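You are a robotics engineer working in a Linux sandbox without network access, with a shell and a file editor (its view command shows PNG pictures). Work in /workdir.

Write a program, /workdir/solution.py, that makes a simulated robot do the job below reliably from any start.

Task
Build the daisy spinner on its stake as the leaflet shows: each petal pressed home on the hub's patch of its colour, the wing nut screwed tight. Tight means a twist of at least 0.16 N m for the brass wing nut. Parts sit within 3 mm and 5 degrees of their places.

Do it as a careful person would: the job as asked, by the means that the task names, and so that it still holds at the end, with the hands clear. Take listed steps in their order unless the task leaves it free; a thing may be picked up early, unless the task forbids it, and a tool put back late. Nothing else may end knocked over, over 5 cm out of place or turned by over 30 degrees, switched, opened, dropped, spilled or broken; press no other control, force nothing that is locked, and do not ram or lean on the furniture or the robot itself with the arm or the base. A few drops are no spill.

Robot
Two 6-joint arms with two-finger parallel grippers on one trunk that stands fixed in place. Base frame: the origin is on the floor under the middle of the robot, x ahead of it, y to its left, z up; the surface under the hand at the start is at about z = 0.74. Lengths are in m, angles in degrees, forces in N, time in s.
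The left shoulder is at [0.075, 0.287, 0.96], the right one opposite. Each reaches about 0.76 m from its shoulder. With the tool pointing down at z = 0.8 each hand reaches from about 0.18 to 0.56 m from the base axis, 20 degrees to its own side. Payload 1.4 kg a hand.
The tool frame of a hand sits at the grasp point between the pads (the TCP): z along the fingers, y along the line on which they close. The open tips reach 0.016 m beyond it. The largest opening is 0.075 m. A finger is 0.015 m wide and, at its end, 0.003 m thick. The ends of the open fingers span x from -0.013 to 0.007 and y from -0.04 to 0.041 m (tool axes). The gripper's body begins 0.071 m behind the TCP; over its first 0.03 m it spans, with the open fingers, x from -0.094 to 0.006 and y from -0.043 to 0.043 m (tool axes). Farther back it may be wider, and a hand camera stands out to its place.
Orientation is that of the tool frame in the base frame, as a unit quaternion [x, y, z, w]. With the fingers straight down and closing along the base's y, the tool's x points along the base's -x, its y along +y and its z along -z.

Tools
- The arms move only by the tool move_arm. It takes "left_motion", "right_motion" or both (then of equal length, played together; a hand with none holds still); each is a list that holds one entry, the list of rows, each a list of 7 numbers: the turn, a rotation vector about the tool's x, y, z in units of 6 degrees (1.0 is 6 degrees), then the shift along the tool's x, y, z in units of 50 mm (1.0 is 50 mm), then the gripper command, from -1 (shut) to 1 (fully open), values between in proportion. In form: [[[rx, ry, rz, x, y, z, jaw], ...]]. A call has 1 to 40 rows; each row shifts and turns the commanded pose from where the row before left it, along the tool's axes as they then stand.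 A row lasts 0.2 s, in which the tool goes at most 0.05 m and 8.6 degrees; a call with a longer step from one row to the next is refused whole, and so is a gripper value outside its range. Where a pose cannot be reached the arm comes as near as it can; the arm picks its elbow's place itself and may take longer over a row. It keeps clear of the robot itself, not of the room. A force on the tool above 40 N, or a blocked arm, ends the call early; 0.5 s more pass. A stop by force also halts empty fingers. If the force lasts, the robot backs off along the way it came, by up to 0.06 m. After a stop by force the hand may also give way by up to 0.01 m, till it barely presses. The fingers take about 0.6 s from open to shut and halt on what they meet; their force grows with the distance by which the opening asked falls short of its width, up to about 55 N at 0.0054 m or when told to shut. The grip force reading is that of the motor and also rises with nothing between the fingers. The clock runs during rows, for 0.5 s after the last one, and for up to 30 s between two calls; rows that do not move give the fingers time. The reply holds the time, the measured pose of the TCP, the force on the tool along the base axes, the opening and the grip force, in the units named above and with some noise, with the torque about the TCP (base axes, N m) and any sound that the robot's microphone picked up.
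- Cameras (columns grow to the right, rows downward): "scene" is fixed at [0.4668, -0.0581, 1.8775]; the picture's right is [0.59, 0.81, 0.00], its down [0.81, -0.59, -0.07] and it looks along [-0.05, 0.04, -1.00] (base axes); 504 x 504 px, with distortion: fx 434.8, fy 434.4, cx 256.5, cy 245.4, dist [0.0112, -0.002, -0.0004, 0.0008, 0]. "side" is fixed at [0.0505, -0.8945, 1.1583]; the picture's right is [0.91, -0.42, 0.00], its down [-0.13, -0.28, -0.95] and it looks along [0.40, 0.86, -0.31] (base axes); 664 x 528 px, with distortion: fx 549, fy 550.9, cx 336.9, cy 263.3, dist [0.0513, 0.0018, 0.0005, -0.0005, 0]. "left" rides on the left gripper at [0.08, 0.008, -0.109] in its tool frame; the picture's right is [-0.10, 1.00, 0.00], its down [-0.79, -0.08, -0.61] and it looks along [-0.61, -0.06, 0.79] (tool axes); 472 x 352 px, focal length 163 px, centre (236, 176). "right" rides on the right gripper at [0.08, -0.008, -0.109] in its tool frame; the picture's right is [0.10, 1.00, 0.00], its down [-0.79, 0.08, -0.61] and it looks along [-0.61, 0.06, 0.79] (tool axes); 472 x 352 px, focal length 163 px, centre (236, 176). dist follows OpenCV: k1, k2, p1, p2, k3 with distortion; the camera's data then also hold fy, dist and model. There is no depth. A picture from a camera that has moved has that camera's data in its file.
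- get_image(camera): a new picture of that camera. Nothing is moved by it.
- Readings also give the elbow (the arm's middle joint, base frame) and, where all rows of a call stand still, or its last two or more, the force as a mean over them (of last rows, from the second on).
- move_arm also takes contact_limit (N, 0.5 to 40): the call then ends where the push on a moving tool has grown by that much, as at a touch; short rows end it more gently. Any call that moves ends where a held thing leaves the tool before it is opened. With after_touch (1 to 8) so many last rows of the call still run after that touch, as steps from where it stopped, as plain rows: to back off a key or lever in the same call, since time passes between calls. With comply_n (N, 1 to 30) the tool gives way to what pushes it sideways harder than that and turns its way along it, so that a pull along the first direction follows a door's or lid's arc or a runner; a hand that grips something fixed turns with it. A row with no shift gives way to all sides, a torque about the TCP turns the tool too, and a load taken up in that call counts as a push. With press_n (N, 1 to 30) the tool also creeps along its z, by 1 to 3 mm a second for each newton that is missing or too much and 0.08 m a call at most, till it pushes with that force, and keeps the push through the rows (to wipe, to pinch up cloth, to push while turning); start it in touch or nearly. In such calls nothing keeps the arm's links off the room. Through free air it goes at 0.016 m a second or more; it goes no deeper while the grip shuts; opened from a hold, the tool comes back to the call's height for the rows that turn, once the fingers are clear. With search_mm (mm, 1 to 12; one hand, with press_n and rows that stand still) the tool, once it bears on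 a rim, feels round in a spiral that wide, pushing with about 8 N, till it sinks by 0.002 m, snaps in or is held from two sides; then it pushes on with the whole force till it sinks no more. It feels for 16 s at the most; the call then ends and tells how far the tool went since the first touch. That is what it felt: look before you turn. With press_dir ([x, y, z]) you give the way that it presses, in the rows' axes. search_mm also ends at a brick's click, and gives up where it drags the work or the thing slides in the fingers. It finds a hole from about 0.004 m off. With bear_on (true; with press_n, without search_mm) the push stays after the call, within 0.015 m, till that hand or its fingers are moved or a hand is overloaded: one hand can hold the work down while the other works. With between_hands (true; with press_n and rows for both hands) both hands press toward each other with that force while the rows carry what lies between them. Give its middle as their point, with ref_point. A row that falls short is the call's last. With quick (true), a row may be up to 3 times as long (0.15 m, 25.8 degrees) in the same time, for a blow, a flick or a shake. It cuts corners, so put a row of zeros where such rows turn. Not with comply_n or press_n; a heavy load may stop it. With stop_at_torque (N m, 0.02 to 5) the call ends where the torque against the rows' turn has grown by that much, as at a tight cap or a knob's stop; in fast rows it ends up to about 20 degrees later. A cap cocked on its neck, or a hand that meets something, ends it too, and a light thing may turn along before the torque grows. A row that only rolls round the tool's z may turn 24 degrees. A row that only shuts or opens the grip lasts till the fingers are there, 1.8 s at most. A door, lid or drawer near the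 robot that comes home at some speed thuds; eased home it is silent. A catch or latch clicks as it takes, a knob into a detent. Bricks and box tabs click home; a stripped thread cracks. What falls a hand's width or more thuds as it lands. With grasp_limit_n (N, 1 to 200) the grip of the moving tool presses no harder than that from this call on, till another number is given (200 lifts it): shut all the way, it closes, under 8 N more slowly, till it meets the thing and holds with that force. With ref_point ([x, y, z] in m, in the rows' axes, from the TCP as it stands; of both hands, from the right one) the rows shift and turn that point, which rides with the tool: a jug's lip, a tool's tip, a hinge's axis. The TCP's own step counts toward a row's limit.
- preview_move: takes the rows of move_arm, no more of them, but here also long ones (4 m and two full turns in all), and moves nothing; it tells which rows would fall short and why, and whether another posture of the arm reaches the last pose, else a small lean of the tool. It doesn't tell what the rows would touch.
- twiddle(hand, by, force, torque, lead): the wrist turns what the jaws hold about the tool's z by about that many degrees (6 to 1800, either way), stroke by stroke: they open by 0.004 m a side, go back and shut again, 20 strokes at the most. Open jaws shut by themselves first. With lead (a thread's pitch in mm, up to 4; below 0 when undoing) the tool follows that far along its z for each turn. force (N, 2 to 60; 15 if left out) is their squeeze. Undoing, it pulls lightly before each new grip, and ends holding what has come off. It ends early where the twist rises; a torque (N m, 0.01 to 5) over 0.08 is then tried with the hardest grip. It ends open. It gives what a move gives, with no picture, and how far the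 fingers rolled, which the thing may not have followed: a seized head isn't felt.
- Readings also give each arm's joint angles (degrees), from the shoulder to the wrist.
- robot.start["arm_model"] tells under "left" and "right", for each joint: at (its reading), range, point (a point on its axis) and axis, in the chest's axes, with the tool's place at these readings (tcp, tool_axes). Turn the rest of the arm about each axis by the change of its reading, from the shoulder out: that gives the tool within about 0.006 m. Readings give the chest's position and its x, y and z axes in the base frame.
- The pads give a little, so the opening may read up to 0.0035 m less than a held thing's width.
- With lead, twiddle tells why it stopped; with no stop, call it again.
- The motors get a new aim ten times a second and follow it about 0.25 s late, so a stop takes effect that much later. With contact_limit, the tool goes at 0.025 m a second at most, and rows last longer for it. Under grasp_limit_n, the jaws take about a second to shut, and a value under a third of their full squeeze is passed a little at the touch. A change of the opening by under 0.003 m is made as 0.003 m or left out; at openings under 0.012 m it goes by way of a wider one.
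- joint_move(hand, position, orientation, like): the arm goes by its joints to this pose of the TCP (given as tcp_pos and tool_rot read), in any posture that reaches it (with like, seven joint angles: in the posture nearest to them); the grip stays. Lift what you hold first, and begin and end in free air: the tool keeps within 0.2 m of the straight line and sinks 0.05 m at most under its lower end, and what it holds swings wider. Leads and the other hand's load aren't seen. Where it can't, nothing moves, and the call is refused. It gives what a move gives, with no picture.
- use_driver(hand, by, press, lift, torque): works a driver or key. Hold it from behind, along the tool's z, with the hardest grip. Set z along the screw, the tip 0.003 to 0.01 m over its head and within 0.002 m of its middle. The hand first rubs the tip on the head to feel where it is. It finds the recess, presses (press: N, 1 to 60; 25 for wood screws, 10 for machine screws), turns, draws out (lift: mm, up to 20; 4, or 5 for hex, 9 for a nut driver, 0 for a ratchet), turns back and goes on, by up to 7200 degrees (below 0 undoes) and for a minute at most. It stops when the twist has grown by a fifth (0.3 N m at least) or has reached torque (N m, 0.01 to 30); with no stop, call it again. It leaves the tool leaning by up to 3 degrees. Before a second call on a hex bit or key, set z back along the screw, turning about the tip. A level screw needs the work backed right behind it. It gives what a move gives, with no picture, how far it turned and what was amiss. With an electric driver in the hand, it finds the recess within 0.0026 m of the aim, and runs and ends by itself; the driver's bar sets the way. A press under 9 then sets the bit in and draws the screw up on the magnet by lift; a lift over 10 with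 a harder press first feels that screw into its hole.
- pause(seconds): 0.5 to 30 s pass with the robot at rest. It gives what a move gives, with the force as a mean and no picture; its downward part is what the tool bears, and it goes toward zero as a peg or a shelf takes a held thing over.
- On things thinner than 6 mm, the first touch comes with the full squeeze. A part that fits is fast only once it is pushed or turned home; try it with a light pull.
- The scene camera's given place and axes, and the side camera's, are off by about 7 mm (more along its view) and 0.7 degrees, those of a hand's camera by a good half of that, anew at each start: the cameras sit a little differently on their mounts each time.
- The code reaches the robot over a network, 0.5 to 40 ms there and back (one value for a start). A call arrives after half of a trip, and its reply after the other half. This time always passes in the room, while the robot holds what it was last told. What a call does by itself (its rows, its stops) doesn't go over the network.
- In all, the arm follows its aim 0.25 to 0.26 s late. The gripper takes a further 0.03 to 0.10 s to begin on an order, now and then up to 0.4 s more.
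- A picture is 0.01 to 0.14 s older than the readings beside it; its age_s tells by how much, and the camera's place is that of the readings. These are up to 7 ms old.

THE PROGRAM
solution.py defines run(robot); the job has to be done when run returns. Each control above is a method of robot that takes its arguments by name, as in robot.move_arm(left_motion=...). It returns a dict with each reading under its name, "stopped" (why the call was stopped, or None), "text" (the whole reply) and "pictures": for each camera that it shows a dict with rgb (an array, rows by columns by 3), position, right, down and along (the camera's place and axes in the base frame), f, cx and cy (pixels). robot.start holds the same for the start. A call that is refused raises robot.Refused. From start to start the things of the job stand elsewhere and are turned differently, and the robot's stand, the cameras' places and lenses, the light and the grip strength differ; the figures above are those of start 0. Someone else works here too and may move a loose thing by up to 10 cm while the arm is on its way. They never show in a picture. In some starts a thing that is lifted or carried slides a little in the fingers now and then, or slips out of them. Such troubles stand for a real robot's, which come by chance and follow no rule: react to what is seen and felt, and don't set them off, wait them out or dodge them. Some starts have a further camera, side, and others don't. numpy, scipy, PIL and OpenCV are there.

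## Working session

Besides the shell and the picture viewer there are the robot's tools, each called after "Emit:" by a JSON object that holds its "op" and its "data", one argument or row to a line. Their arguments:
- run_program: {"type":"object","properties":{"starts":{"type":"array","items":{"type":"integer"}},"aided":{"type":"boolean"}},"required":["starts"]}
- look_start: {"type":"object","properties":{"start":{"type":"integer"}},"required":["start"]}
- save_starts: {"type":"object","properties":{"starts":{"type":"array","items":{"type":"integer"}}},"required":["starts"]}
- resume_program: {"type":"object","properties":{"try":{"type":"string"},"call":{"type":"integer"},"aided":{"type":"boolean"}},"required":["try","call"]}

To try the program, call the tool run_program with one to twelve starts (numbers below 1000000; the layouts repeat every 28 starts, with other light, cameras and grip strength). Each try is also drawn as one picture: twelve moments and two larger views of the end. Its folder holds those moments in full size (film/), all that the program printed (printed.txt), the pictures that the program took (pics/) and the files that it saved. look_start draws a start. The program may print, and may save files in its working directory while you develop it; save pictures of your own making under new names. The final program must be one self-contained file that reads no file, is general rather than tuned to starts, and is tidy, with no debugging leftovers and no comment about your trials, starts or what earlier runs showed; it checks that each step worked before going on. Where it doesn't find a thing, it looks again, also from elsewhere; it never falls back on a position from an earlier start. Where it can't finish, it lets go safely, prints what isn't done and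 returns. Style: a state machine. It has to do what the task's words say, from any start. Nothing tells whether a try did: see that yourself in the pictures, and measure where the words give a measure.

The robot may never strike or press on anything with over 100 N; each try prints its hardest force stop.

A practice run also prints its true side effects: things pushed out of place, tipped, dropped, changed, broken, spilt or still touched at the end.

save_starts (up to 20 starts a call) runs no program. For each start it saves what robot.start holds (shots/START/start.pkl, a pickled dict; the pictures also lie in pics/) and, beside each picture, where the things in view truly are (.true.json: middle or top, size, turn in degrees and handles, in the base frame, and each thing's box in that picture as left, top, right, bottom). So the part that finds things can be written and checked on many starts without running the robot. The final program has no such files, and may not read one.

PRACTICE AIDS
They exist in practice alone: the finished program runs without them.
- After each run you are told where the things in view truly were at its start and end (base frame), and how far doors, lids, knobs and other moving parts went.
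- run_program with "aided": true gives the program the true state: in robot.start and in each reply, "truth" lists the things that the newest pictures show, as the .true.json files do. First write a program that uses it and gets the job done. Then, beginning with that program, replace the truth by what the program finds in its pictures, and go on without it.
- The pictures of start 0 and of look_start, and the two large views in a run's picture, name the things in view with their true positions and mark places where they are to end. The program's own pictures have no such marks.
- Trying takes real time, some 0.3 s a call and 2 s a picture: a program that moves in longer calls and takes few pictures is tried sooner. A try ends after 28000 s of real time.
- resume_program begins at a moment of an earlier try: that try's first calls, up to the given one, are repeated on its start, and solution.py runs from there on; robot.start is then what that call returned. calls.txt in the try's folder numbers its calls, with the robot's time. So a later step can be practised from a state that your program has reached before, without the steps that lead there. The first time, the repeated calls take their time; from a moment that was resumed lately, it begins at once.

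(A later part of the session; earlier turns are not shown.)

```bash
cd /workdir && cat src/g_plan.py src/i_body.py
```

```text
# ------------------------------------------------------------ room to move

CELL, CORNER, CELLS = 0.002, np.array([-0.1, -0.8]), np.array([550, 800])
# For each grade of room, the clearance (mm) of fingers and load to the side and below, and that of the palm.
GRADES = ((0, 0, 4), (2, 0.5, 8), (4, 1, 14), (14, 16, 22))
TIGHT, FAIR, AMPLE, PASSING = range(4)
HOVER = 0.05


def top_view(shape, T):
    """The height of a shape's top over the cells of the map (0 beside it), and the cells that this tile takes."""
    def span(corners):
        cells = (apply(T, corners)[:, :2] - CORNER) / CELL
        return np.clip([cells.min(0) - 1, cells.max(0) + 2], 0, CELLS).astype(int)

    first, last = span(shape.hull)
    tile = np.zeros(last - first, np.float32)
    for planes, corners in zip(shape.pieces, shape.corners):
        (i0, j0), (i1, j1) = span(corners)
        normals = planes[:, :3] @ T[:3, :3].T
        cells = CORNER + CELL * (np.moveaxis(np.mgrid[i0:i1, j0:j1], 0, 2) + 0.5)
        heights = (planes[:, 3] + normals @ T[:3, 3] + 0.7 * MM - cells @ normals[:, :2].T) / (normals[:, 2] + 1e-9)
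        up = normals[:, 2] + 1e-9 > 0
        top, bottom = heights[..., up].min(2), heights[..., ~up].max(2)
        part = tile[i0 - first[0]:i1 - first[0], j0 - first[1]:j1 - first[1]]
        np.maximum(part, np.where(top >= bottom, top, 0), out=part)
    return tile, np.s_[first[0]:last[0], first[1]:last[1]]


@functools.lru_cache(64)
def tile_of(name, place):
    return top_view(SHAPES[name], np.frombuffer(place).reshape(4, 4))


@functools.lru_cache(None)
def cloud_of(name):
    return SHAPES[name].cloud(5)


@functools.lru_cache(None)
def hand_clouds(*openings):
    """Points on the fingers, which move between these openings (mm), and on the palm."""
    stretches = [(opening, np.s_[:2], 3.5) for opening in set(openings)]
    stretches += [(opening, np.s_[1:4], 7) for opening in set(openings)] + [(max(openings), np.s_[3:], 11)]
    fingers = [Shape().loft(*finger_sections(side, opening * MM)[levels]).done().cloud(spacing)
               for opening, levels, spacing in stretches for side in (-1, 1)]
    return np.vstack(fingers), palm_shape(max(openings) * MM).cloud(16)


class Relief:
    """The heights of the table and the things on it, each also widened by some margins."""

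    def __init__(self, places):
        heights = np.full(CELLS, TABLE, np.float32)
        for name, T in places.items():
            tile, cells = tile_of(name, T.tobytes())
            np.maximum(heights[cells], tile, out=heights[cells])
        self.widened = {0: heights}
        for step in range(1, 12):
            heights = cv2.dilate(heights, cv2.getStructuringElement(cv2.MORPH_CROSS if step % 2 == 0 else cv2.MORPH_RECT, (3, 3)))
            if any(2 * step in (grade[0], grade[2]) for grade in GRADES):
                self.widened[2 * step] = heights

    def dips(self, points):
        """How deep each point lies under the relief."""
        i, j = np.clip(((points[:, :2] - CORNER) / CELL).astype(int), 0, CELLS - 1).T
        return self.widened[0][i, j] - points[:, 2]

    def depths(self, poses, points, margins):
        """How deep the points dip into the relief at each pose, for each (side, below) margin in mm."""
        depths = np.empty((len(poses), len(margins)))
        for first in range(0, len(poses), 200):
            T = poses[first:first + 200].astype(np.float32)
            x, y, z = np.moveaxis(T[:, :3, :3] @ points.T.astype(np.float32) + T[:, :3, 3:], 1, 0)
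            i, j = (np.clip(((v - np.float32(CORNER[k])) / np.float32(CELL)).astype(np.int32), 0, CELLS[k] - 1)
                    for k, v in enumerate((x, y)))
            cells = i * np.int32(CELLS[1]) + j
            for k, (side, below) in enumerate(margins):
                depths[first:first + 200, k] = (self.widened[side].ravel()[cells] - z).max(1) + below * MM
        return depths

    def lack(self, poses, openings, grades, load=None):
        """How much room the hand lacks at each pose for each grade; below 0 it has that room."""
        fingers, palm = hand_clouds(*(round(opening / MM) for opening in openings))
        fingers = fingers if load is None else np.vstack([fingers, load])
        return np.maximum(self.depths(poses, fingers, [GRADES[g][:2] for g in grades]),
                          self.depths(poses, palm, [GRADES[g][2:] * 2 for g in grades]))


def covers(upper, lower, places):
    """Whether one thing lies or hangs over another."""
    (a, a_cells), (b, b_cells) = (tile_of(name, places[name].tobytes()) for name in (upper, lower))
    shared = [(max(p.start, q.start), min(p.stop, q.stop)) for p, q in zip(a_cells, b_cells)]
    if any(start >= stop for start, stop in shared):
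        return False
    a, b = (tile[tuple(slice(start - c.start, stop - c.start) for (start, stop), c in zip(shared, cells))]
            for tile, cells in ((a, a_cells), (b, b_cells)))
    both = (a > 0) & (b > 0)
    return bool(both.sum() > 12 and np.mean(a[both] - b[both]) > 0)


def strain(arm, poses):
    """What it costs to reach poses and to hover over them: nothing with room in all joints, endless out of reach."""
    least = np.minimum(room(arm.solve(poses)), room(arm.solve(shift(z=HOVER) @ poses)) + 2 * DEG) / DEG
    return np.where(least > 3, 1.5 * np.exp((3 - least) / 4), np.inf)


def effort(arm, relief, poses, openings):
    """What it costs to bring the hand to each of these poses from above."""
    costs = strain(arm, poses)
    near = np.isfinite(costs)
    short = relief.lack(poses[near], openings, (TIGHT, FAIR, AMPLE)) > 0
    costs[near] += np.where(short[:, 0], np.inf, 3.0 * short[:, 1] + short[:, 2])
    return costs


def raised(side, q, up, back):
    """The joints with the tool higher and nearer to the turret, and the wrist bent as before."""
    q = q.copy()
    goal = forward(side, q)[:3, 3] + (-back * math.cos(q[0]), -back * math.sin(q[0]), up)
    for _ in range(4):
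        T = forward(side, q)
        J = T[:3, :3] @ jacobian(side, q)[3:, 1:3]
        q[1:3] += np.linalg.solve(J.T @ J + 1e-4 * np.eye(2), J.T @ (goal - T[:3, 3]))
        q[1:3] = np.clip(q[1:3], LOW[1:3] + 3 * DEG, HIGH[1:3] - 3 * DEG)
    return q


def ways(arm, relief, goal, load=None):
    """Ways from where the arm stands to a posture that touch nothing, the shortest and roomiest first."""
    start, found = arm.joints, []
    lifts = ((0, 0), (0.03, 0), (0.07, 0.01), (0.12, 0.04), (0.06, -0.05), (0.18, 0))
    for first, second in [(a, b) for a in lifts for b in lifts if a == b or (0, 0) in (a, b)]:
        stops = [start, raised(arm.side, start, *first), raised(arm.side, goal, *second), goal]
        way = [q for a, b in zip(stops, stops[1:]) if abs(a - b).max() > 1e-3 for q in arm.arc(b, a)] or [goal]
        steps = np.array([start] + way)
        samples = np.vstack([steps[:-1] + s * np.diff(steps, axis=0) for s in (0.25, 0.5, 0.75, 1)])
        lack = relief.lack(np.array([arm.true_pose(q, 0) for q in samples]), (arm.width, arm.opening), (TIGHT, PASSING), load)
        ends = relief.lack(np.array([arm.pose, arm.true_pose(goal, 0)]), (arm.width, arm.opening), (TIGHT, PASSING), load)
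        if lack[:, 0].max() <= max(0, ends[0, 0]):
            found.append((len(way) + 60 * np.maximum(lack[:, 1], 0).sum() + 1500 * max(0, lack[:, 1].max() - max(0, *ends[:, 1])), way))
            if lack[:, 1].max() <= 0 and first == second:
                break
    return [way for _, way in sorted(found, key=lambda option: option[0])]


# ------------------------------------------------------- grips and regrips

def tool_pose(yaw, pitch, tips=(0, 0, 0)):
    """The tool's pose with its fingertips at a point. With no yaw and a positive pitch they lean ahead, along x."""
    return pose(rot(Z * yaw) @ rot(-Y * pitch) @ np.diag([-1.0, 1, -1]), tips) @ shift(-0.7 * MM, 0, -TIP)


def outward(arm, point):
    """The heading from the arm's turret to a point."""
    return heading(point - TURRET * (1, SIDES[arm.side], 1))


def leaning(arm, point, lean, yaw, pitch=0, roll=0):
    """The tool's axes, turned by some degrees from upright and then leant so that the fingers point away from the turret."""
    return (rot(Z * outward(arm, point)) @ rot(-Y * lean * DEG) @ rot(Z * yaw * DEG) @ rot(X * roll * DEG)
            @ tool_pose(0, pitch * DEG)[:3, :3])


@dataclass
class Grip:
    """A way to hold a part: the tool's pose in the part's frame, and the opening (m) before and after shutting."""
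    pose: np.ndarray
    opening: float
    width: float
    force: float
    cost: float
    for_building: bool

    @property
    def release(self):
        return min(self.opening - 0.001, self.width + 0.0085)


@functools.lru_cache(None)
def grips_for(name):
    grips = []

    def add(yaw, pitch, tips, opening, width, force, cost, for_building, deeper=0.0):
        T = tool_pose(yaw * DEG, pitch * DEG, np.array(tips) * MM) @ shift(z=deeper * MM)
        fingers, palm = (SHAPES[name].distance(apply(T, cloud)).min() for cloud in hand_clouds(opening))
        if fingers > 1 * MM and palm > 5 * MM:
            grips.append(Grip(T, opening * MM, width * MM, force, cost, for_building))

    if name == 'nut':
        for yaw in (90, 270):
            for pitch in range(-130, 131, 10):
                lean = min(abs(abs(pitch) - 90), 45) * DEG
                add(yaw, pitch, (0, 0, 17), 58, 45.2, 20, 0.5, False, (7 - 5.3 * math.sin(lean)) / math.cos(lean))
        for yaw in (0, 180):
            for pitch in (-15, 0, 12, 24, 36):
                add(yaw, pitch, (0, 0, 4 + abs(pitch) / 24), 31, 16.5, 30, (pitch / 25) ** 2, True)
    elif name in PATCHES:
        for yaw in (0, 180):
            for pitch in (-25, -12, 0, 12, 24, 36, 46):
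                for x, opening, cost in ((1, 28, 0), (1, 22, 1.5), (13, 28, 0.3), (24, 28, 0.5), (24, 22, 2)):
                    add(yaw, pitch, (x, 0, 5 + abs(pitch) / 46), opening, 13.3, 200, cost + (pitch / 35) ** 2, x == 1 and -20 < pitch < 40)
    else:
        for yaw in range(0, 360, 30):
            for pitch in (-15, 0, 14, 28, 40):
                if name == 'hub':
                    add(yaw, pitch, (0, 0, 16 + abs(pitch) / 40), 31, 23, 30, (pitch / 30) ** 2 + (0.5 if yaw % 60 else 0), True)
                else:
                    for opening, cost in ((70, 0), (64, 1.5)):
                        add(yaw, pitch, (0, 0, 4 + abs(pitch) / 40), opening, 53.5, 30, cost + (pitch / 35) ** 2, True)
    return grips


def kind_of(name):
    return 'petal' if name in PATCHES else name


def set_down(name, T):
    """A pose raised or lowered till the thing stands on the table."""
    return shift(z=TABLE - apply(T, SHAPES[name].hull)[:, 2].min()) @ T


def at_rest(name, T):
    """The pose of a thing that lies on the bare table about as it does at T."""
    if name == 'nut' and T[2, 2] < 0.7:
        R = frame(T[:3, 2] * (1, 1, 0), T[:3, 0])[:3, :3]
    else:
        R = rot(Z * heading(T[:3, 0])) @ rot(X * (-13 * DEG if name in PATCHES else 0))
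    middle = SHAPES[name].middle
    return set_down(name, pose(R, apply(T, middle) - R @ middle))


@functools.lru_cache(None)
def rests_for(name):
    """How a part can rest on the table, about the origin, and from which poses it settles into that (with a cost)."""
    def resting(axis, *angles):
        poses = [set_down(name, turn(axis, angle * DEG) @ shift(-SHAPES[name].middle[0])) for angle, _ in angles]
        return poses[0], [(T, cost) for T, (_, cost) in zip(poses, angles)]

    if name == 'nut':
        return [resting(X, (0, 0), (10, 0.5), (-10, 0.5), (19, 1.5), (-19, 1.5)), resting(X, (90, 0))]
    return [resting(X, (-13, 0), (0, 0.3)) if name in PATCHES else resting(X, (0, 0))]


def stances(name, T):
    """The poses into which the shutting fingers can bring a part that lies at T, each with a cost."""
    if name == 'nut' and abs(T[2, 2]) < 0.7:
        return [(frame(T[:3, 2] * (1, 1, 0), np.cross(Z, T[:3, 2]) * np.sign(T[2, 1] + 1e-9), T[:3, 3]), 0.0)]
    if name not in PATCHES:
        return [(T, 0.0)]
    roll, options = math.atan2(T[2, 1], T[2, 2]) / DEG, []
    for to in sorted({round(np.clip(roll, -34, 34)), -30, -21, -7, 0, 11, 21, 30}, key=lambda to: abs(to - roll)):
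        if abs(to - roll) < 36 or (abs(to - roll) < 45 and abs(roll) < 20):
            rolled = T @ shift(z=0.00575) @ turn(X, (to - roll) * DEG) @ shift(z=-0.00575)
            rise = max(0.0, 0.0137 * abs(math.sin(to * DEG)) - 0.004) if abs(to) > 15 else 0.0
            options.append((shift(z=rise) @ rolled, abs(to - roll) / 13 + (to / 20) ** 2))
    return options or [(T, np.inf)]


REGRIP = 6.0
# Points on each part (mm) where fingertips can press to drag it, and a cost for each.
TOUCHES = {'petal': ((22, 0, 11.5, 0), (58, 0, 8, 1), (85, 0, 8, 2)), 'nut': ((0, 0, 7, 0),), 'centre': ((0, 0, 16, 0),),
           'hub': ((0, 0, 24, 0), *((*point, 0.5) for point in ring(36, 12, 12)[1::2]))}


class Route:
    """The cheapest way to bring a part to one of its goals, if need be by setting it down to take it anew."""

    def __init__(self, name, arms, places, goals, goal_places):
        self.name, self.arms, self.grips = name, arms, grips_for(name)
        self.places, self.goals = places, goals
        self.relief, self.goal_relief = Relief(places), Relief(goal_places)
        self.rests = None

    def efforts(self, arm, relief, poses, grips, letting_go=False):
        """The cost of each grip on the part at each pose."""
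        costs = np.empty((len(poses), len(grips)))
        for opening, width in {(grip.opening, grip.width) for grip in grips}:
            k = [i for i, grip in enumerate(grips) if (grip.opening, grip.width) == (opening, width)]
            tools = np.asarray(poses)[:, None] @ np.array([grips[i].pose for i in k])
            openings = (grips[k[0]].release, width) if letting_go else (opening, width + 0.004)
            costs[:, k] = effort(arm, relief, tools.reshape(-1, 4, 4), openings).reshape(len(poses), -1)
        return costs

    def building(self, arm, grips):
        """The cost of building the part in with each grip, at each goal."""
        costs = self.efforts(arm, self.goal_relief, [T for T, _ in self.goals], grips, letting_go=True)
        return costs + np.array([[cost] for _, cost in self.goals]) + [0 if grip.for_building else np.inf for grip in grips]

    def setting_down(self, arm, grips):
        """The cost of setting the part down with each grip, at each free place and from each of its poses there."""
        return self.efforts(arm, self.spot_relief, self.drops, grips) + self.drop_costs[:, None]

    def find_rests(self):
        """Finds the free places to set the part down, and the cost of going on from each."""
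        if self.rests is not None:
            return
        self.spot_relief = Relief({**self.places, 'rotor': self.places['stake']})
        rests, drops, spots = [], [], free_spots(self.spot_relief)
        for rest, options in rests_for(self.name):
            frames = np.array([pose(rot(Z * yaw * DEG), (x, y, 0)) for x, y in spots for yaw in range(0, 360, 30)])
            crowded = self.spot_relief.depths(shift(z=0.002) @ frames @ rest, cloud_of(self.name), ((8, 0), (14, 0))) > 0
            for place, near in zip(frames[~crowded[:, 0]], crowded[~crowded[:, 0], 1]):
                drops += [(place @ T, cost + near, len(rests)) for T, cost in options]
                rests.append(place @ rest)
        if not rests:
            raise Setback(f'there is no free place to set down the {self.name}')
        self.rests = np.array(rests)
        self.drops, self.drop_costs, self.drop_rests = (np.array(column) for column in zip(*drops))
        own = np.array([grip.cost for grip in self.grips])
        self.puts = {arm: self.setting_down(arm, self.grips) for arm in self.arms}
        first = np.unique(self.drop_rests, return_index=True)[1]
        takes = {arm: self.puts[arm][first] + own for arm in self.arms}
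        builds = {arm: self.building(arm, self.grips).min(0) for arm in self.arms}
        self.values = np.full(len(rests), np.inf)
        for _ in range(3):
            onward = {arm: np.minimum(builds[arm], self.relaying(self.puts[arm]).min(0)) for arm in self.arms}
            self.values = np.min([(takes[arm] + onward[arm]).min(1) for arm in self.arms], axis=0)

    def relaying(self, puts):
        return REGRIP + puts + self.values[self.drop_rests, None]

    def routes(self, poses, extras, aside, banned=()):
        """The cost of the whole route for each arm, each of these poses of the part and each grip."""
        takes = np.array([self.efforts(arm, self.relief, poses, self.grips) + np.array(extras)[:, None]
                          + [np.inf if (arm, i) in banned else grip.cost for i, grip in enumerate(self.grips)]
                          for arm in self.arms])
        onward = np.array([self.building(arm, self.grips).min(0) + (np.inf if aside else 0) for arm in self.arms])
        if np.isfinite(takes).any() and (takes + onward[:, None]).min() > takes.min() + REGRIP:
            self.find_rests()
            onward = np.minimum(onward, [self.relaying(self.puts[arm]).min(0) for arm in self.arms])
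        return takes + onward[:, None]

    def can_take(self, T):
        poses = [stance for stance, cost in stances(self.name, T) if np.isfinite(cost)]
        return bool(poses) and any(np.isfinite(self.efforts(arm, self.relief, poses, self.grips)).any() for arm in self.arms)

    def best_take(self, T, aside, banned=()):
        """The cost of the whole route, and the arm, grip and stance with which to take the part."""
        poses, extras = zip(*stances(self.name, T))
        costs = self.routes(poses, extras, aside, banned)
        arm, stance, grip = np.unravel_index(costs.argmin(), costs.shape)
        return float(costs.min()), self.arms[arm], int(grip), poses[stance]

    def touches(self, arm, T):
        """Poses in which the shut fingertips rest on the part, with their costs, best first."""
        poses, costs = [], []
        for *point, cost in TOUCHES[kind_of(self.name)]:
            point = apply(T, np.array(point) * MM)
            for lean in (-15, 0, 12, 24, 36, 46, 56):
                for yaw in (0, -45, 45, -90, 90):
                    poses.append(pose(leaning(arm, point, lean, yaw), point) @ shift(-0.7 * MM, 0, -TIP))
                    costs.append(cost + (lean / 45) ** 2 + abs(yaw) / 180)
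        poses, costs = np.array(poses), np.array(costs)
        own = Relief({self.name: T})
        rise = own.depths(poses, hand_clouds(0)[0], ((0, 0),))[:, 0]
        tips = own.depths(poses, hand_clouds(0)[0][hand_clouds(0)[0][:, 2] > TIP - 2 * MM], ((0, 0),))[:, 0]
        poses[:, 2, 3] += rise
        costs += effort(arm, self.relief, poses, (0,)) + np.where(rise > tips + 0.5 * MM, np.inf, 0)
        return [(costs[k], poses[k]) for k in np.argsort(costs)[:4] if np.isfinite(costs[k])]

    def best_slide(self, T, aside):
        """The cost of the whole route, and the arm, its pose and the shift with which to drag the part to a better place."""
        lengths, cloud, rest = np.arange(0.01, 0.165, 0.01), cloud_of(self.name), at_rest(self.name, T)
        shifts = np.array([[shift(*length * rot(Z * angle * DEG)[:, 0]) for length in lengths] for angle in range(0, 360, 20)])

        def dips(P, side):
            return self.relief.depths((shifts @ P).reshape(-1, 4, 4), cloud, ((side, -2.5),)).reshape(shifts.shape[:2])

        caught = np.maximum.accumulate(dips(T, 0), 1) > np.maximum(0, self.relief.dips(apply(T, cloud)).max() - lengths / 5)
        ends = shifts[..., :2, 3] + apply(T, SHAPES[self.name].middle)[:2]
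        values = np.where(caught | (dips(rest, 4) > 0) | (ends[..., 0] < 0.2), np.inf, 25 * lengths)
        values += 0.3 * np.cumsum(dips(T, 8) > 0, 1)
        values[:, ::2] = np.inf
        free = np.isfinite(values)
        best = (np.inf, None, None, None)
        touches = [(arm, *touch) for arm in self.arms for touch in self.touches(arm, T)]
        if touches and free.any():
            values[free] += self.routes(shifts[free] @ rest, np.zeros(free.sum()), aside).min((0, 2))
            for arm, cost, tool in touches:
                along = effort(arm, self.relief, (shifts @ tool).reshape(-1, 4, 4), (0,)).reshape(values.shape)
                costs = REGRIP + cost + values + np.maximum.accumulate(along, 1)
                k = np.unravel_index(costs.argmin(), costs.shape)
                if costs[k] < best[0]:
                    best = (float(costs[k]), arm, tool, shifts[k])
        return best

    def best_put(self, arm, grip, aside=False):
        """Where to bring the held part: the index of a goal, or else the poses to let it go at and to find it at."""
        builds = self.building(arm, [grip])[:, 0] + (np.inf if aside else 0)
        if builds.min() > REGRIP:
            self.find_rests()
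            relays = self.relaying(self.setting_down(arm, [grip]))[:, 0]
            if relays.min() < builds.min():
                return None, self.drops[relays.argmin()], self.rests[self.drop_rests[relays.argmin()]]
        if not np.isfinite(builds.min()):
            raise Setback(f'the {self.name} cannot be put anywhere with this grip')
        return int(builds.argmin()), None, None


def free_spots(relief, count=36):
    """Well spread places on the table with the most room around them."""
    heights = relief.widened[0]
    x, y = np.moveaxis(CORNER + CELL * (np.moveaxis(np.indices(CELLS), 0, 2) + 0.5), 2, 0)
    bare = (heights <= TABLE + 1e-4) & (x > 0.19) & (x < 0.72) & (abs(y) < 0.52)
    around = np.minimum(cv2.distanceTransform(bare.astype(np.uint8), cv2.DIST_L2, 5) * CELL, 0.07)
    merit = np.where((around > 0.03) & (x < 0.62) & (abs(y) < 0.42), around - 0.12 * np.hypot(x - 0.33, y), -np.inf)
    spots = []
    while len(spots) < count and np.isfinite(merit.max()):
        k = np.unravel_index(merit.argmax(), merit.shape)
        spots.append((x[k], y[k]))
        merit[np.hypot(x - x[k], y - y[k]) < 0.04] = -np.inf
    return spots


# ------------------------------------------------- both arms in the room

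EYE, SIGHT = np.array([0.08, 0, -0.109]), np.array([-0.25, 0, 0.968])
# The hand's yaw, pitch and roll (degrees), and the camera's distance, for the views from which an arm learns its errors.
LESSONS = ((0, 10, 0, 0.28), (70, 0, 0, 0.24), (-70, 0, 0, 0.24), (0, 30, 0, 0.22),
           (90, -10, -25, 0.23), (-90, -10, 25, 0.23), (30, 20, 0, 0.21))


def gaze(R, point, distance):
    """The tool's pose with these axes at which its camera has a clear view of a point."""
    return pose(R, point - R @ (EYE + distance * SIGHT))


def parking_place(arm):
    k = SIDES[arm.side]
    return pose(tool_pose(k * 60 * DEG, 0)[:3, :3], (0.2, k * 0.55, 0.97))


class Body:
    """The two arms, of which one works while the other is parked, and the part that the working one holds."""

    def __init__(self, robot, scene):
        self.robot, self.scene = robot, scene
        self.arms = [Arm(robot, side) for side in SIDES]
        self.arm = None
        self.part, self.held = None, None

    def relief(self, *without):
        return Relief(self.scene.without(self.part, *without))

    def load(self):
        return None if self.part is None else apply(self.held, cloud_of(self.part))

    def swing(self, goal):
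        """Takes the working arm to a posture by a way that touches nothing."""
        if room(goal) < -1 * DEG:
            raise Setback(f'the {self.arm.side} arm cannot take that posture')
        for way in ways(self.arm, self.relief(), goal, self.load())[:4]:
            if self.arm.allowed(way):
                return self.arm.follow(way)
        raise Setback(f'there is no free way for the {self.arm.side} arm')

    def go(self, T):
        self.swing(self.arm.solve(T))

    def stow(self, arm):
        """Lets the robot find the way to an arm's parking place, from high over the table."""
        T = parking_place(arm)
        arm.take(self.robot.joint_move(hand=arm.side, position=T[:3, 3].tolist(),
                                       orientation=Rotation.from_matrix(T[:3, :3]).as_quat().tolist()))
        arm.command = T

    def use(self, arm):
        """Makes an arm the working one, or with None parks both."""
        if self.arm not in (arm, None):
            self.swing(inverse(self.arm.side, parking_place(self.arm)))
        self.arm = arm

    def overview(self):
        """The fixed camera's picture."""
        data = self.robot.get_image(camera='scene')['pictures']['scene']
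        return Picture(data, camera_pose(data))

    def views(self, points, distances, count, without=()):
        """Pictures of some points on the table, from directions well apart."""
        arm, middle = self.arm, points.mean(0)
        options = [(gaze(leaning(arm, middle, lean, yaw), middle, distance), 20 * distance)
                   for distance in distances for lean in (-15, 0, 15, 30, 45, 58) for yaw in range(-90, 91, 30)]
        poses, costs = (np.array(column) for column in zip(*options))
        free = (room(arm.solve(poses)) > 2 * DEG) & (self.relief().lack(poses, (arm.width, arm.opening), (PASSING,))[:, 0] < 0)
        poses, costs = poses[free], costs[free]
        eyes = (poses @ arm.mount)[:, :3, 3]
        for shape, T in self.scene.shapes('robot', *without):
            if np.linalg.norm(apply(T, shape.middle) - middle) < shape.radius + 0.1:
                costs += [5 * shape.hides(eye, apply(inv(T), points)).mean() for eye in apply(inv(T), eyes)]
        sights = unit(eyes - middle)
        costs += 2 * (1 - sights[:, 2])
        pictures = []
        for _ in range(count + 4):
            if len(pictures) == count or not np.isfinite(costs).any():
                break
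            k = (costs + 0.25 * abs(arm.solve(poses) - arm.joints).max(1)).argmin()
            costs[k] = np.inf
            try:
                self.go(poses[k])
            except Setback:
                continue
            pictures.append(arm.look())
            costs += 4 * np.maximum(0, 1 - np.arccos(np.clip(sights @ sights[k], -1, 1)) / (45 * DEG))
        return pictures

    def calibrate(self):
        """Learns the working arm's errors from views of the cradle, and returns these views."""
        arm, cradle = self.arm, self.scene.places['cradle']
        point, pictures = apply(cradle, (-0.04, 0, 0.02)), []
        for *angles, distance in LESSONS:
            for lean in (0, 10, 20, 30):
                try:
                    self.go(gaze(leaning(arm, point, lean, *angles), point, distance))
                    break
                except Setback:
                    continue
            picture = arm.look()
            pictures.append(picture)
            options = []
            for _, T in search(SHAPES[STAND], [cradle @ turn(Z, yaw * DEG) for yaw in (-8, -4, 0, 4, 8)], picture,
                               0.06 if len(arm.sightings) < 3 else 0.02)[:2]:
                T = fit(SHAPES[STAND], T, [picture], leeway(4, 4, 15, 15), COARSE)[0]
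                T, firmness = fit(SHAPES['cradle'], T, [picture], leeway(4, 4, 15, 15), FINE, [(SHAPES['stake'], T)])
                options.append((likeness(SHAPES['cradle'], T, picture, [(SHAPES['stake'], T)])[0], T, firmness))
            score, T, firmness = max(options, key=lambda option: option[0], default=(0, None, None))
            if score > 0.5:
                arm.learn(picture, T, firmness, cradle)
        if len(arm.sightings) < 4:
            raise Setback(f'the {arm.side} camera did not see the cradle well enough')
        arm.table_colour = np.median([picture.table_colour for picture in pictures], axis=0)
        for picture in pictures:
            picture.pose = arm.true_pose(picture.joints, picture.slack) @ arm.mount
        return pictures
```

```bash
cd /workdir && cat src/j_spinner.py src/k_hands.py src/l_build.py
```

```text
# -------------------------------------------------------------- the spinner

ORDER = ('hub', 'yellow', 'orange', 'red', 'purple', 'blue', 'green', 'centre', 'nut')
# Heights over the table: the parts' undersides as they are put on, the axle's shoulder, its end, and the tight nut's foot.
LEVELS = {'hub': 0.036, 'centre': 0.060, 'nut': 0.0837}
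SHOULDER, AXLE_END, NUT_HOME = 0.076, 0.089, 0.076
THREAD_PITCH = 0.00125


def mounting(name):
    """A built part's pose in the hub's frame."""
    if name in PATCHES:
        return turn(Z, PATCHES[name] * DEG) @ shift(0.0291, 0, 0.0118)
    return shift(z=LEVELS[name] - LEVELS['hub'])


@functools.lru_cache(2)
def rotor_shape(names):
    shape = Shape()
    for name in names:
        shape.add(SHAPES[name], mounting(name))
    return shape.done(3)


class Spinner:
    """The stake and what has been built on it."""

    def __init__(self, scene):
        self.scene, self.places, self.built = scene, scene.places, []

    @property
    def due(self):
        return next((name for name in ORDER if name not in self.built), None)

    @property
    def loose(self):
        return [name for name in LOOSE if name not in self.built]

    @property
    def rotor(self):
        return tuple(name for name in self.built if name != 'nut')

    def axle(self, level):
        """The point of the axle at a height, as it was last seen."""
        if not self.built:
            return apply(self.places['stake'], level * Z)
        name = 'centre' if 'centre' in self.built else 'hub'
        return apply(self.places[name], 0.012 * Z) + (level - LEVELS[name] - 0.012) * Z

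    def hub_for(self, colour):
        """The hub's pose with a colour's patch over the shaft, where the stake can bear a push."""
        yaw = heading(self.places['stake'][:3, 0]) + (180 - PATCHES[colour]) * DEG
        return pose(rot(Z * yaw), self.axle(LEVELS['hub']))

    def turn_needed(self, colour):
        return wrap(heading(self.hub_for(colour)[:3, 0]) - heading(self.places['hub'][:3, 0]))

    def goals(self, name):
        """The poses in which a part may be built in, each with a cost."""
        if name in PATCHES:
            return [((self.places['hub'] if name == self.due else self.hub_for(name)) @ mounting(name), 0.0)]
        first = self.hub_for(ORDER[1]) @ mounting(name)
        return [(first @ turn(Z, yaw * DEG), 2.0 * (name == 'hub' and yaw > 0)) for yaw in range(0, 360, 15)]

    def outlook(self, name):
        """The fixed things and the spinner, as they will be when a part is due."""
        places = self.scene.without(*self.loose)
        if name in ('centre', 'nut') and name != self.due:
            places['rotor'] = shift(z=-0.008) @ places['stake']
        elif name != self.due:
            places['hub'] = self.hub_for(name)
        return places

    def put_hub(self, T):
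        for name in self.rotor:
            self.places[name] = T @ mounting(name)

    def spin_seen(self, picture, fronts):
        """How far the hub has turned from its last pose, by where its colours show."""
        yaws, scores = np.radians(np.arange(-180, 180, 3)), 0
        turns = np.array([self.places['hub'] @ turn(Z, yaw) for yaw in yaws])
        for colour in PATCHES:
            along = [(x, y, 0.008) for x in (15, 30, 55, 75, 95) for y in (-3, 3)] if colour in self.built else \
                [(x, y, 0.0) for x in (-10, 0, 10) for y in (-5, 5)]
            points = apply(mounting(colour), np.array(along) * (MM, MM, 1))
            points = (points @ turns[:, :3, :3].transpose(0, 2, 1) + turns[:, None, :3, 3]).reshape(-1, 3)
            shares = sample(picture.share(colour), picture.project(points)[None])[0]
            scores = scores + np.where(picture.shows(points, fronts), shares, 0.3).reshape(len(yaws), -1).mean(1)
        return yaws[np.argmax(ndimage.gaussian_filter1d(scores, 1.5, mode='wrap') - 0.05 * abs(yaws))]

    def track(self, pictures, fronts=(), anew=True):
        """Fits the stake, or what is built on it, to some pictures."""
        fronts, name = list(fronts), 'centre' if 'centre' in self.built else 'hub' if self.built else 'stake'
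        shape = rotor_shape(self.rotor) if self.built else SHAPES['stake']
        T = self.places['hub' if self.built else 'stake']
        if anew:
            T = T @ turn(Z, self.spin_seen(pictures[0], fronts) if self.built else 0)
            T = (search(shape, [T], pictures[0], 0.02, fronts) or [(0, T)])[0][1]
            T = fit(shape, frame(Z, T[:3, 0], T[:3, 3]), pictures, leeway(1.5, 5, 8, 3), COARSE[1:], fronts)[0]
        if self.built:
            fronts += [(SHAPES[other], T @ mounting(other)) for other in self.rotor if other != name]
            T = T @ mounting(name)
        known = leeway(1.5, 3, 3, 2.5) if anew else leeway(1, 2, 2, 1)
        T = fit(SHAPES[name], T, pictures, known, (FINE[0], *FINE), fronts)[0]
        if self.built:
            T = T @ inv(mounting(name))
        score = np.mean([likeness(shape, T, picture, fronts[:len(fronts) - len(self.rotor[1:])])[0] for picture in pictures])
        if score < 0.3:
            raise Setback(f'the {name} was not seen where it should be')
        if self.built:
            self.put_hub(T)
        else:
            self.places['stake'] = T
        return score
# ------------------------------------------------------ handling the parts

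# How far a held part may be from where it is expected: turns about the tool's axes (degrees), then shifts (mm).
HOLDS = {'petal': (2, 4, 2, 2, 0.7, 2), 'hub': (2, 3, 3, 1.5, 0.7, 2), 'centre': (2, 3, 3, 1.5, 0.7, 1.5),
         'nut': (2, 4, 4, 1.5, 0.7, 1.2)}
# Places around an aim that are tried in turn, in mm along and across the hand.
TRIES = ((0, 0), (1, 0), (-1, 0), (0, 1), (0, -1), (1.4, 1.4), (-1.4, -1.4), (1.4, -1.4), (-1.4, 1.4),
         (2.6, 0), (-2.6, 0), (0, 2.6), (0, -2.6))


def nudged(tool, before, after):
    """A tool's pose that is moved along with a part, but not tilted."""
    change, tips = after @ inv(before), apply(tool, TIP * Z)
    return shift(*apply(change, tips)) @ turn(Z, rotvec(change[:3, :3])[2]) @ shift(*-tips) @ tool


def beside(tool, along, across):
    """A tool's pose shifted level, by some mm along and across the hand."""
    side = unit(tool[:3, 1] * (1, 1, 0))
    return shift(*(along * np.cross(Z, side) + across * side) * MM) @ tool


class Hands(Body):
    """What the working hand does with loose parts."""

    def __init__(self, robot, scene):
        super().__init__(robot, scene)
        self.grip = None

    def sight(self, name, T, pictures):
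        """Where a part lies that the hand is coming down on."""
        shape, fronts, planned = SHAPES[name], self.scene.fronts(name, T), self.scene.places[name]
        reaches = (4, *FINE)
        if len(pictures) == 1:
            T, reaches = (search(shape, [T], pictures[0], 0.015, fronts) or [(0, T)])[0][1], COARSE[2:] + FINE
        known = leeway(3, 5, 8, 3, shift(*shape.middle) @ pose(planned[:3, :3].T))
        T = fit(shape, T, pictures, known, reaches, fronts, shift(z=0.001) @ planned)[0]
        if self.scene.likeness(name, T, pictures)[0] < SEEN or gap(T, planned)[0] > 0.02:
            raise Setback(f'the {name} is not where it was')
        return T

    def approach(self, name, tool, opening):
        """Brings the hand just over a planned pose on a part. Returns where the part is seen, and the pictures."""
        arm, planned = self.arm, self.scene.places[name]
        arm.opening = opening
        self.go(shift(z=HOVER) @ tool)
        pictures = [arm.look()]
        T = self.sight(name, planned, pictures)
        arm.move(shift(z=0.02) @ nudged(tool, planned, T), 0.06)
        pictures.append(arm.look())
        return self.sight(name, T, pictures), pictures

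    def rise(self, height=HOVER):
        """Lifts the hand straight up, as far as it reaches."""
        for part in (1, 0.6, 0.3):
            goal = shift(z=part * height) @ self.arm.pose
            if room(self.arm.solve(goal)) > -1 * DEG:
                return self.arm.move(goal, 0.06)

    def take(self, name, grip, stance):
        arm, planned, tool = self.arm, self.scene.places[name], stance @ grip.pose
        T, pictures = self.approach(name, tool, grip.opening)
        tilt = abs(tool[2, 1]) * 0.012 if name in PATCHES else 0.0
        goal = shift(z=-tilt) @ nudged(tool, planned, T)
        arm.move(goal, 0.025, free=False)
        if np.linalg.norm(apply(arm.pose, TIP * Z) - apply(goal, TIP * Z)) > 0.0045 + tilt:
            raise Setback(f'the fingers did not get down beside the {name}')
        T = self.sight(name, T, pictures + [arm.look()])
        anchor = apply(grip.pose, TIP * Z)
        off = (apply(inv(arm.pose) @ T, anchor) - TIP * Z) * (1, 0, 1)
        arm.grip(0, grip.force)
        if abs(arm.width - grip.width) > 0.004:
            arm.grip(grip.opening)
            raise Setback(f'the fingers missed the {name}')
        self.part, self.grip, self.held = name, grip, shift(*off) @ inv(grip.pose)
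        del self.scene.places[name]
        self.rise()
        self.check_hold(arm.look())

    def holding(self):
        return self.part is not None and self.arm.width > self.grip.width - 0.005

    def carried(self):
        """The held part as something that hides other things."""
        return [(SHAPES[self.part], self.arm.pose @ self.held)]

    def check_hold(self, picture):
        """Measures how the part sits in the fingers."""
        if not self.holding():
            raise Setback(f'the {self.part} has slipped out of the fingers')
        shape, tool = SHAPES[self.part], self.arm.pose
        spread = np.array(HOLDS[kind_of(self.part)]) * np.repeat([DEG, MM], 3)

        def option(held, loosened, reaches):
            known = firmness_in(inv(held) @ shift(z=TIP), spread * (1, loosened, 1, loosened, 1, loosened))
            T = fit(shape, tool @ held, [picture], known, reaches)[0]
            return likeness(shape, T, picture)[0] - 0.01 * loosened, inv(tool) @ T

        options = [option(self.held, 1, (4, *FINE))]
        if options[0][0] < WELL_SEEN:
            options += [option(shift(z=TIP) @ turn(Y, pitch * DEG) @ shift(z=-TIP) @ self.held, 4, COARSE + FINE)
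                        for pitch in (0, -15, 15, -35, 35)]
        score, held = max(options, key=lambda option: option[0])
        if score < 0.3:
            raise Setback(f'the {self.part} was not seen in the fingers')
        self.held = held
        return score

    def let_go(self, place):
        """Opens the fingers just enough, and takes them up and away from the part."""
        self.scene.places[self.part], self.part = place, None
        self.arm.grip(self.grip.release)
        self.rise()

    def set_down(self, drop, rest, others):
        """Sets the held part down, unless something has come to lie near that place."""
        arm = self.arm
        self.go(shift(z=HOVER) @ drop @ inv(self.held))
        picture = arm.look()
        self.check_hold(picture)
        picture.blockers.append((SHAPES[self.part], inv(arm.mount) @ self.held))
        near = self.scene.near(self.part, apply(rest, SHAPES[self.part].middle), 0.18)
        if not self.scene.unmoved([name for name in others if name in near], picture):
            return False
        arm.move(shift(z=0.012) @ drop @ inv(self.held), 0.06)
        arm.move(shift(z=-0.003) @ drop @ inv(self.held), 0.02, free=False)
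        self.let_go(rest)
        return True

    def drag(self, name, tool, by):
        """Presses the shut fingertips on a part and drags it over the table."""
        arm, planned = self.arm, self.scene.places[name]
        tool = nudged(tool, planned, self.approach(name, tool, 0.0)[0])
        arm.move(tool, 0.025, free=False)
        arm.push([tool] * 2, -3.5 * Z)
        steps = np.linspace(0, 1, 2 + int(np.linalg.norm(by[:3, 3]) / 0.008))
        arm.push([between(tool, by @ tool, s) for s in (*steps[1:], 1)], -3.5 * Z + 1.5 * unit(by[:3, 3]))
        self.scene.places[name] = at_rest(name, shift(*(arm.pose[:3, 3] - tool[:3, 3])) @ planned)
        self.rise()
# ---------------------------------------------------- building the spinner

PUSH_RADIUS = 0.035


class Builder(Hands):
    """What the working hand does at the spinner."""

    def __init__(self, robot, scene, spinner):
        super().__init__(robot, scene)
        self.spinner = spinner
        self.nut_level, self.nut_pitch = LEVELS['nut'], None

    def held_at(self):
        return self.arm.pose @ self.held

    def lower(self, part_pose, pace=0.015):
        """Lowers the held part toward a pose; the soft arm gives way to what it meets."""
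        self.arm.move(part_pose @ inv(self.held), pace, free=False)

    # hub, centre and nut

    def sight_axle(self, R):
        """Measures the axle and the held part from both sides, with the hand as it will be over the axle."""
        pictures, fronts = [], []
        over = pose(R, self.spinner.axle(AXLE_END + 0.022)) @ inv(self.held)
        for side in (-1, 1):
            for across in (SHAPES[self.part].radius / MM + 28, SHAPES[self.part].radius / MM + 8):
                if room(self.arm.solve(beside(over, 0, side * across))) > 0:
                    self.go(beside(over, 0, side * across))
                    pictures.append(self.arm.look())
                    self.check_hold(pictures[-1])
                    pictures[-1].blockers.append((SHAPES[self.part], inv(self.arm.mount) @ self.held))
                    break
        if not pictures:
            raise Setback('the axle cannot be looked at')
        self.spinner.track(pictures, fronts)
        self.go(over)

    def hop(self, R, top, bottom, offset):
        """Aims the held part at the axle from one height and lowers it toward another. Returns the height reached."""
        start = beside(pose(R, self.spinner.axle(top)) @ inv(self.held), *offset)
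        if self.held_at()[2, 3] < self.spinner.axle(top)[2] - 0.002:
            self.arm.move(shift(z=self.spinner.axle(top)[2] - self.held_at()[2, 3]) @ self.arm.pose, 0.03, free=False)
        self.arm.settle(start)
        self.arm.move(shift(z=bottom - top) @ start, 0.02, free=False)
        return self.held_at()[2, 3] - self.spinner.axle(0)[2]

    def thread_on(self, R):
        """Slips the hub or the centre down the axle."""
        self.sight_axle(R)
        top = AXLE_END + 0.005
        for offset in TRIES:
            level = self.hop(R, top, SHOULDER - 0.012, offset)
            if level < SHOULDER - 0.005:
                break
            top = (SHOULDER if level < AXLE_END - 0.006 else AXLE_END) + 0.004
        else:
            raise Setback(f'the {self.part} did not go down the axle')
        seat = pose(R, self.spinner.axle(LEVELS[self.part]))
        self.lower(shift(z=-0.002) @ seat, 0.03)
        if self.held_at()[2, 3] > seat[2, 3] + 0.006:
            raise Setback(f'the {self.part} jammed on the axle')
        return seat

    def start_nut(self, R):
        """Sets the nut on the thread, where it sinks lower than when it stands on the axle's end."""
        self.sight_axle(R)
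        top, bottom = AXLE_END + 0.005, LEVELS['nut'] - 0.004
        on_the_end = self.hop(R, top, bottom, (0, 5.5))
        for offset in TRIES:
            if self.hop(R, top, bottom, offset) < on_the_end - 0.003:
                return pose(R, self.spinner.axle(LEVELS['nut']))
        raise Setback('the nut did not find the thread')

    # petals

    def pushing_strokes(self, arm, by):
        """The fingertips' poses along an arc that turns the hub, from the gap between two patches that lies best."""
        hub, sense, options = self.scene.places['hub'], np.sign(by), []
        out, relief = outward(arm, hub[:3, 3]), Relief(self.scene.without(*self.spinner.built))
        for colour, angle in PATCHES.items():
            pushed = heading(hub[:3, 0]) + angle * DEG
            aslant = pushed + by - out
            reach = (0.0069 if colour in self.spinner.built else 0.0025) + 0.0035 * abs(math.cos(aslant)) + 0.004 * abs(math.sin(aslant))
            first, last = pushed - sense * 30 * DEG, pushed + by - sense * reach / PUSH_RADIUS
            angles = np.linspace(first, last, 3 + int(abs(last - first) / (6 * DEG)))
            farthest = max(abs(wrap(angle - out - math.pi)) for angle in angles)
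            for lean in (22, 32, 42):
                poses = np.array([tool_pose(out, lean * DEG, apply(pose(rot(Z * angle), hub[:3, 3]), (PUSH_RADIUS, 0, 0.015 + lean / 22e3)))
                                  for angle in (*angles, last - sense * 7 * DEG)])
                options.append((effort(arm, relief, poses, (0,)).max() + 2 * farthest + lean / 40, poses))
        return min(options, key=lambda option: option[0])

    def look_at_spinner(self):
        """Looks at the spinner from over the side that faces the arm."""
        point = self.spinner.axle(LEVELS['centre'])
        for lean in (22, 32, 42, 12):
            T = pose(leaning(self.arm, point, lean, 0), point + 0.07 * Z - 0.03 * rot(Z * outward(self.arm, point))[:, 0])
            if room(self.arm.solve(T)) > 1 * DEG:
                self.go(T)
                return self.spinner.track([self.arm.look()])
        raise Setback(f'the {self.arm.side} arm cannot look at the spinner')

    def turn_hub(self, by):
        arm = self.arm
        cost, poses = self.pushing_strokes(arm, by)
        if not np.isfinite(cost):
            raise Setback(f'the {arm.side} arm cannot turn the hub')
        self.go(shift(z=0.035) @ poses[0])
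        arm.settle(shift(z=0.014) @ poses[0], 1.5 * MM)
        arm.move(poses[0], 0.03, free=False)
        if arm.pose[2, 3] > poses[0][2, 3] + 0.004:
            raise Setback('the fingertips did not get down between the patches')
        arm.follow([arm.solve(T) for T in poses[1:-1]], free=False)
        arm.move(poses[-1], 0.03, free=False)
        self.rise()
        self.spinner.put_hub(self.scene.places['hub'] @ turn(Z, by))
        self.spinner.track([arm.look()])

    def seat_petal(self):
        """Brings the held petal's holes down over the pegs of its patch."""
        arm, colour = self.arm, self.part

        def seat(height):
            return self.scene.places['hub'] @ mounting(colour) @ shift(z=height)

        def sight(anew=False):
            picture = arm.look()
            self.check_hold(picture)
            self.spinner.track([picture], self.carried(), anew)

        self.go(shift(z=HOVER) @ seat(0) @ inv(self.held))
        sight(anew=True)
        arm.move(seat(0.022) @ inv(self.held), 0.05)
        sight()
        for offset in TRIES[:7]:
            arm.move(seat(0.012) @ inv(self.held), 0.03)
            sight()
            over = beside(seat(0.011) @ inv(self.held), *offset)
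            arm.settle(over)
            snaps = arm.snaps
            arm.move(shift(z=-0.012) @ over, 0.012, free=False)
            if arm.snaps > snaps or (inv(seat(0)) @ self.held_at())[2, 3] < 0.0045:
                return seat(0)
        raise Setback(f'the {colour} petal did not go over its pegs')

    def press_petal(self, seat, snaps):
        """Presses the petal till it snaps home."""
        for force in (7, 14, 21, 28, 35):
            if self.arm.snaps > snaps:
                break
            self.arm.push([seat @ turn(Y, 2.5 * DEG) @ shift(z=-0.001) @ inv(self.held)] * 3, -force * Z)
        self.arm.push([seat @ inv(self.held)] * 2, -1.5 * Z)

    # the nut on its thread

    def at_nut(self, yaw, pitch):
        """The tool's pose with the pads' middle on the nut's wings."""
        ahead = 0.015 * math.tan(pitch - 25 * DEG) * rot(Z * yaw)[:, 0]
        return tool_pose(yaw, pitch, self.spinner.axle(self.nut_level + 0.004) + ahead)

    def yaw_ranges(self, arm):
        """For each pitch of the hand, the widest range of yaws through which it can turn the nut."""
        yaws = outward(arm, self.spinner.axle(0)) + np.radians(np.arange(-120, 121, 4))
        relief, ranges = Relief(self.scene.without('nut', 'stake', 'centre')), {}
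        for pitch in np.radians([14, 20, 26, 32, 38, 44]):
            poses = np.array([self.at_nut(yaw, pitch) for yaw in yaws])
            runs = ndimage.label((room(arm.solve(poses)) > 2.5 * DEG) & (relief.lack(poses, (0.06,), (FAIR,))[:, 0] < 0))[0]
            if runs.any():
                widest = yaws[runs == np.bincount(runs[runs > 0]).argmax()]
                ranges[pitch] = widest.min(), widest.max()
        return ranges

    def wings(self):
        return heading(self.scene.places['nut'][:3, 0])

    def see_nut(self, anew=False):
        """Measures the centre and the turn of the nut on top of it."""
        picture, shape = self.arm.look(), SHAPES['nut']
        self.spinner.track([picture], [(shape, self.scene.places['nut'])], anew)
        options = []
        for yaw in (0, 30, -30, 60, -60, 90):
            T = pose(rot(Z * (self.wings() + yaw * DEG)), self.spinner.axle(self.nut_level))
            T = fit(shape, T, [picture], leeway(1, 12, 1.5, 1.5), (5, 4, *FINE))[0]
            options.append((likeness(shape, T, picture)[0], T))
            if options[-1][0] > WELL_SEEN:
                break
        score, T = max(options, key=lambda option: option[0])
        if score < 0.3:
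            raise Setback('the nut was not seen on the axle')
        self.scene.places['nut'] = pose(rot(Z * heading(T[:3, 0])), self.spinner.axle(self.nut_level))
        return score

    def around_nut(self, yaw, pitch):
        """Brings the open fingers around the nut."""
        arm = self.arm
        if self.nut_pitch == pitch:
            now = yaw + wrap(heading(-arm.pose[:3, 0]) - outward(arm, arm.pose[:3, 3])) - wrap(yaw - outward(arm, arm.pose[:3, 3]))
            arm.follow([arm.solve(self.at_nut(step, pitch)) for step in np.linspace(now, yaw, 2 + int(abs(yaw - now) / (8 * DEG)))[1:]])
        else:
            self.leave_nut()
            arm.opening = 0.06
            self.go(shift(z=0.035) @ self.at_nut(yaw, pitch))
            self.see_nut(anew=True)
            arm.move(self.at_nut(yaw, pitch), 0.04)
            self.nut_pitch = pitch
        self.see_nut()

    def leave_nut(self):
        if self.nut_pitch is not None:
            self.nut_pitch = None
            self.arm.grip(0.06)
            self.rise(0.04)

    def twist_nut(self, yaws, pitch, **options):
        """Turns the gripping hand through some yaws, bearing lightly toward the stake's place in its cradle."""
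        home = np.clip((self.scene.places['cradle'][:3, 3] - self.spinner.axle(0)) * (1, 1, 0), -0.001, 0.001)
        way = [self.arm.solve(shift(*home - 0.0015 * Z) @ self.at_nut(yaw, pitch)) for yaw in yaws]
        self.arm.follow(way, free=False, **options)

    def release_nut(self, start):
        """Opens the fingers and notes how far the hand has turned since it gripped. Returns that angle."""
        turned = (start - heading(-self.arm.pose[:3, 0]) + 0.5) % (2 * math.pi) - 0.5
        self.scene.places['nut'] = self.scene.places['nut'] @ turn(Z, -turned)
        self.nut_level = max(NUT_HOME, self.nut_level - THREAD_PITCH * turned / (2 * math.pi))
        self.arm.grip(0.06)
        return turned

    def run_nut(self, pitch, low, high):
        """One clockwise stroke, with the nut held by its body or by its wings' tips. Returns whether it met resistance."""
        def start():
            by_body = high - max(0, (high - self.wings() + 12 * DEG) % math.pi - 24 * DEG)
            by_tips = high - (high - self.wings() + 88 * DEG) % math.pi
            return max(by_body, by_tips - 10 * DEG) if by_body > by_tips - 10 * DEG else by_tips

        self.around_nut(start(), pitch)
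        yaw = start()
        if abs(wrap(heading(-self.arm.pose[:3, 0]) - yaw)) > 15 * DEG:
            self.around_nut(yaw, pitch)
        self.arm.settle(self.at_nut(yaw, pitch), 1.5 * MM)
        self.arm.grip(0, 25)
        resisted = False
        try:
            self.twist_nut(np.linspace(yaw, low, 2 + int((yaw - low) / (6 * DEG)))[1:], pitch, stop_at_torque=0.12)
        except Setback:
            resisted = True
        self.release_nut(yaw)
        return resisted

    def tightening_grips(self):
        """Costs, arms, pitches and yaws for grips that lie aslant on the wings, ahead of them in the sense of the thread."""
        options = []
        for arm in self.arms:
            for pitch, (low, high) in self.yaw_ranges(arm).items():
                for yaw in np.arange(low + 6 * DEG, high + 1e-6, 2 * DEG):
                    ahead = (self.wings() - yaw) % math.pi
                    cost = abs(ahead / DEG - 58) + 0.3 * max(0, 30 - (yaw - low) / DEG) + 0.1 * pitch / DEG + 6 * (arm is not self.arm)
                    if 30 * DEG < ahead < 88 * DEG:
                        options.append((cost, arm, pitch, yaw, low))
        return options

    def tighten_nut(self, pitch, yaw, low):
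        """Squeezes the wings and turns on in small steps. Returns the greatest twist that the nut bore."""
        arm, wings = self.arm, self.wings()
        self.around_nut(yaw, pitch)
        yaw = max(low, yaw + np.clip(wrap(2 * (self.wings() - wings)) / 2, -15 * DEG, 4 * DEG))
        arm.settle(self.at_nut(yaw, pitch), 1.5 * MM)
        at_ease = arm.moment[2]
        arm.grip(0, 30 if (self.wings() - yaw) % math.pi < 66 * DEG else 50)
        twists = [arm.moment[2] - at_ease]
        for step in np.arange(yaw - 3 * DEG, max(low - 2 * DEG, yaw - 37 * DEG), -3 * DEG):
            if twists[-1] > TIGHT_TWIST:
                break
            self.twist_nut([step] * 2, pitch)
            twists.append(arm.moment[2] - at_ease)
        self.release_nut(yaw)
        return max(twists)


TIGHT_TWIST = 0.45
```

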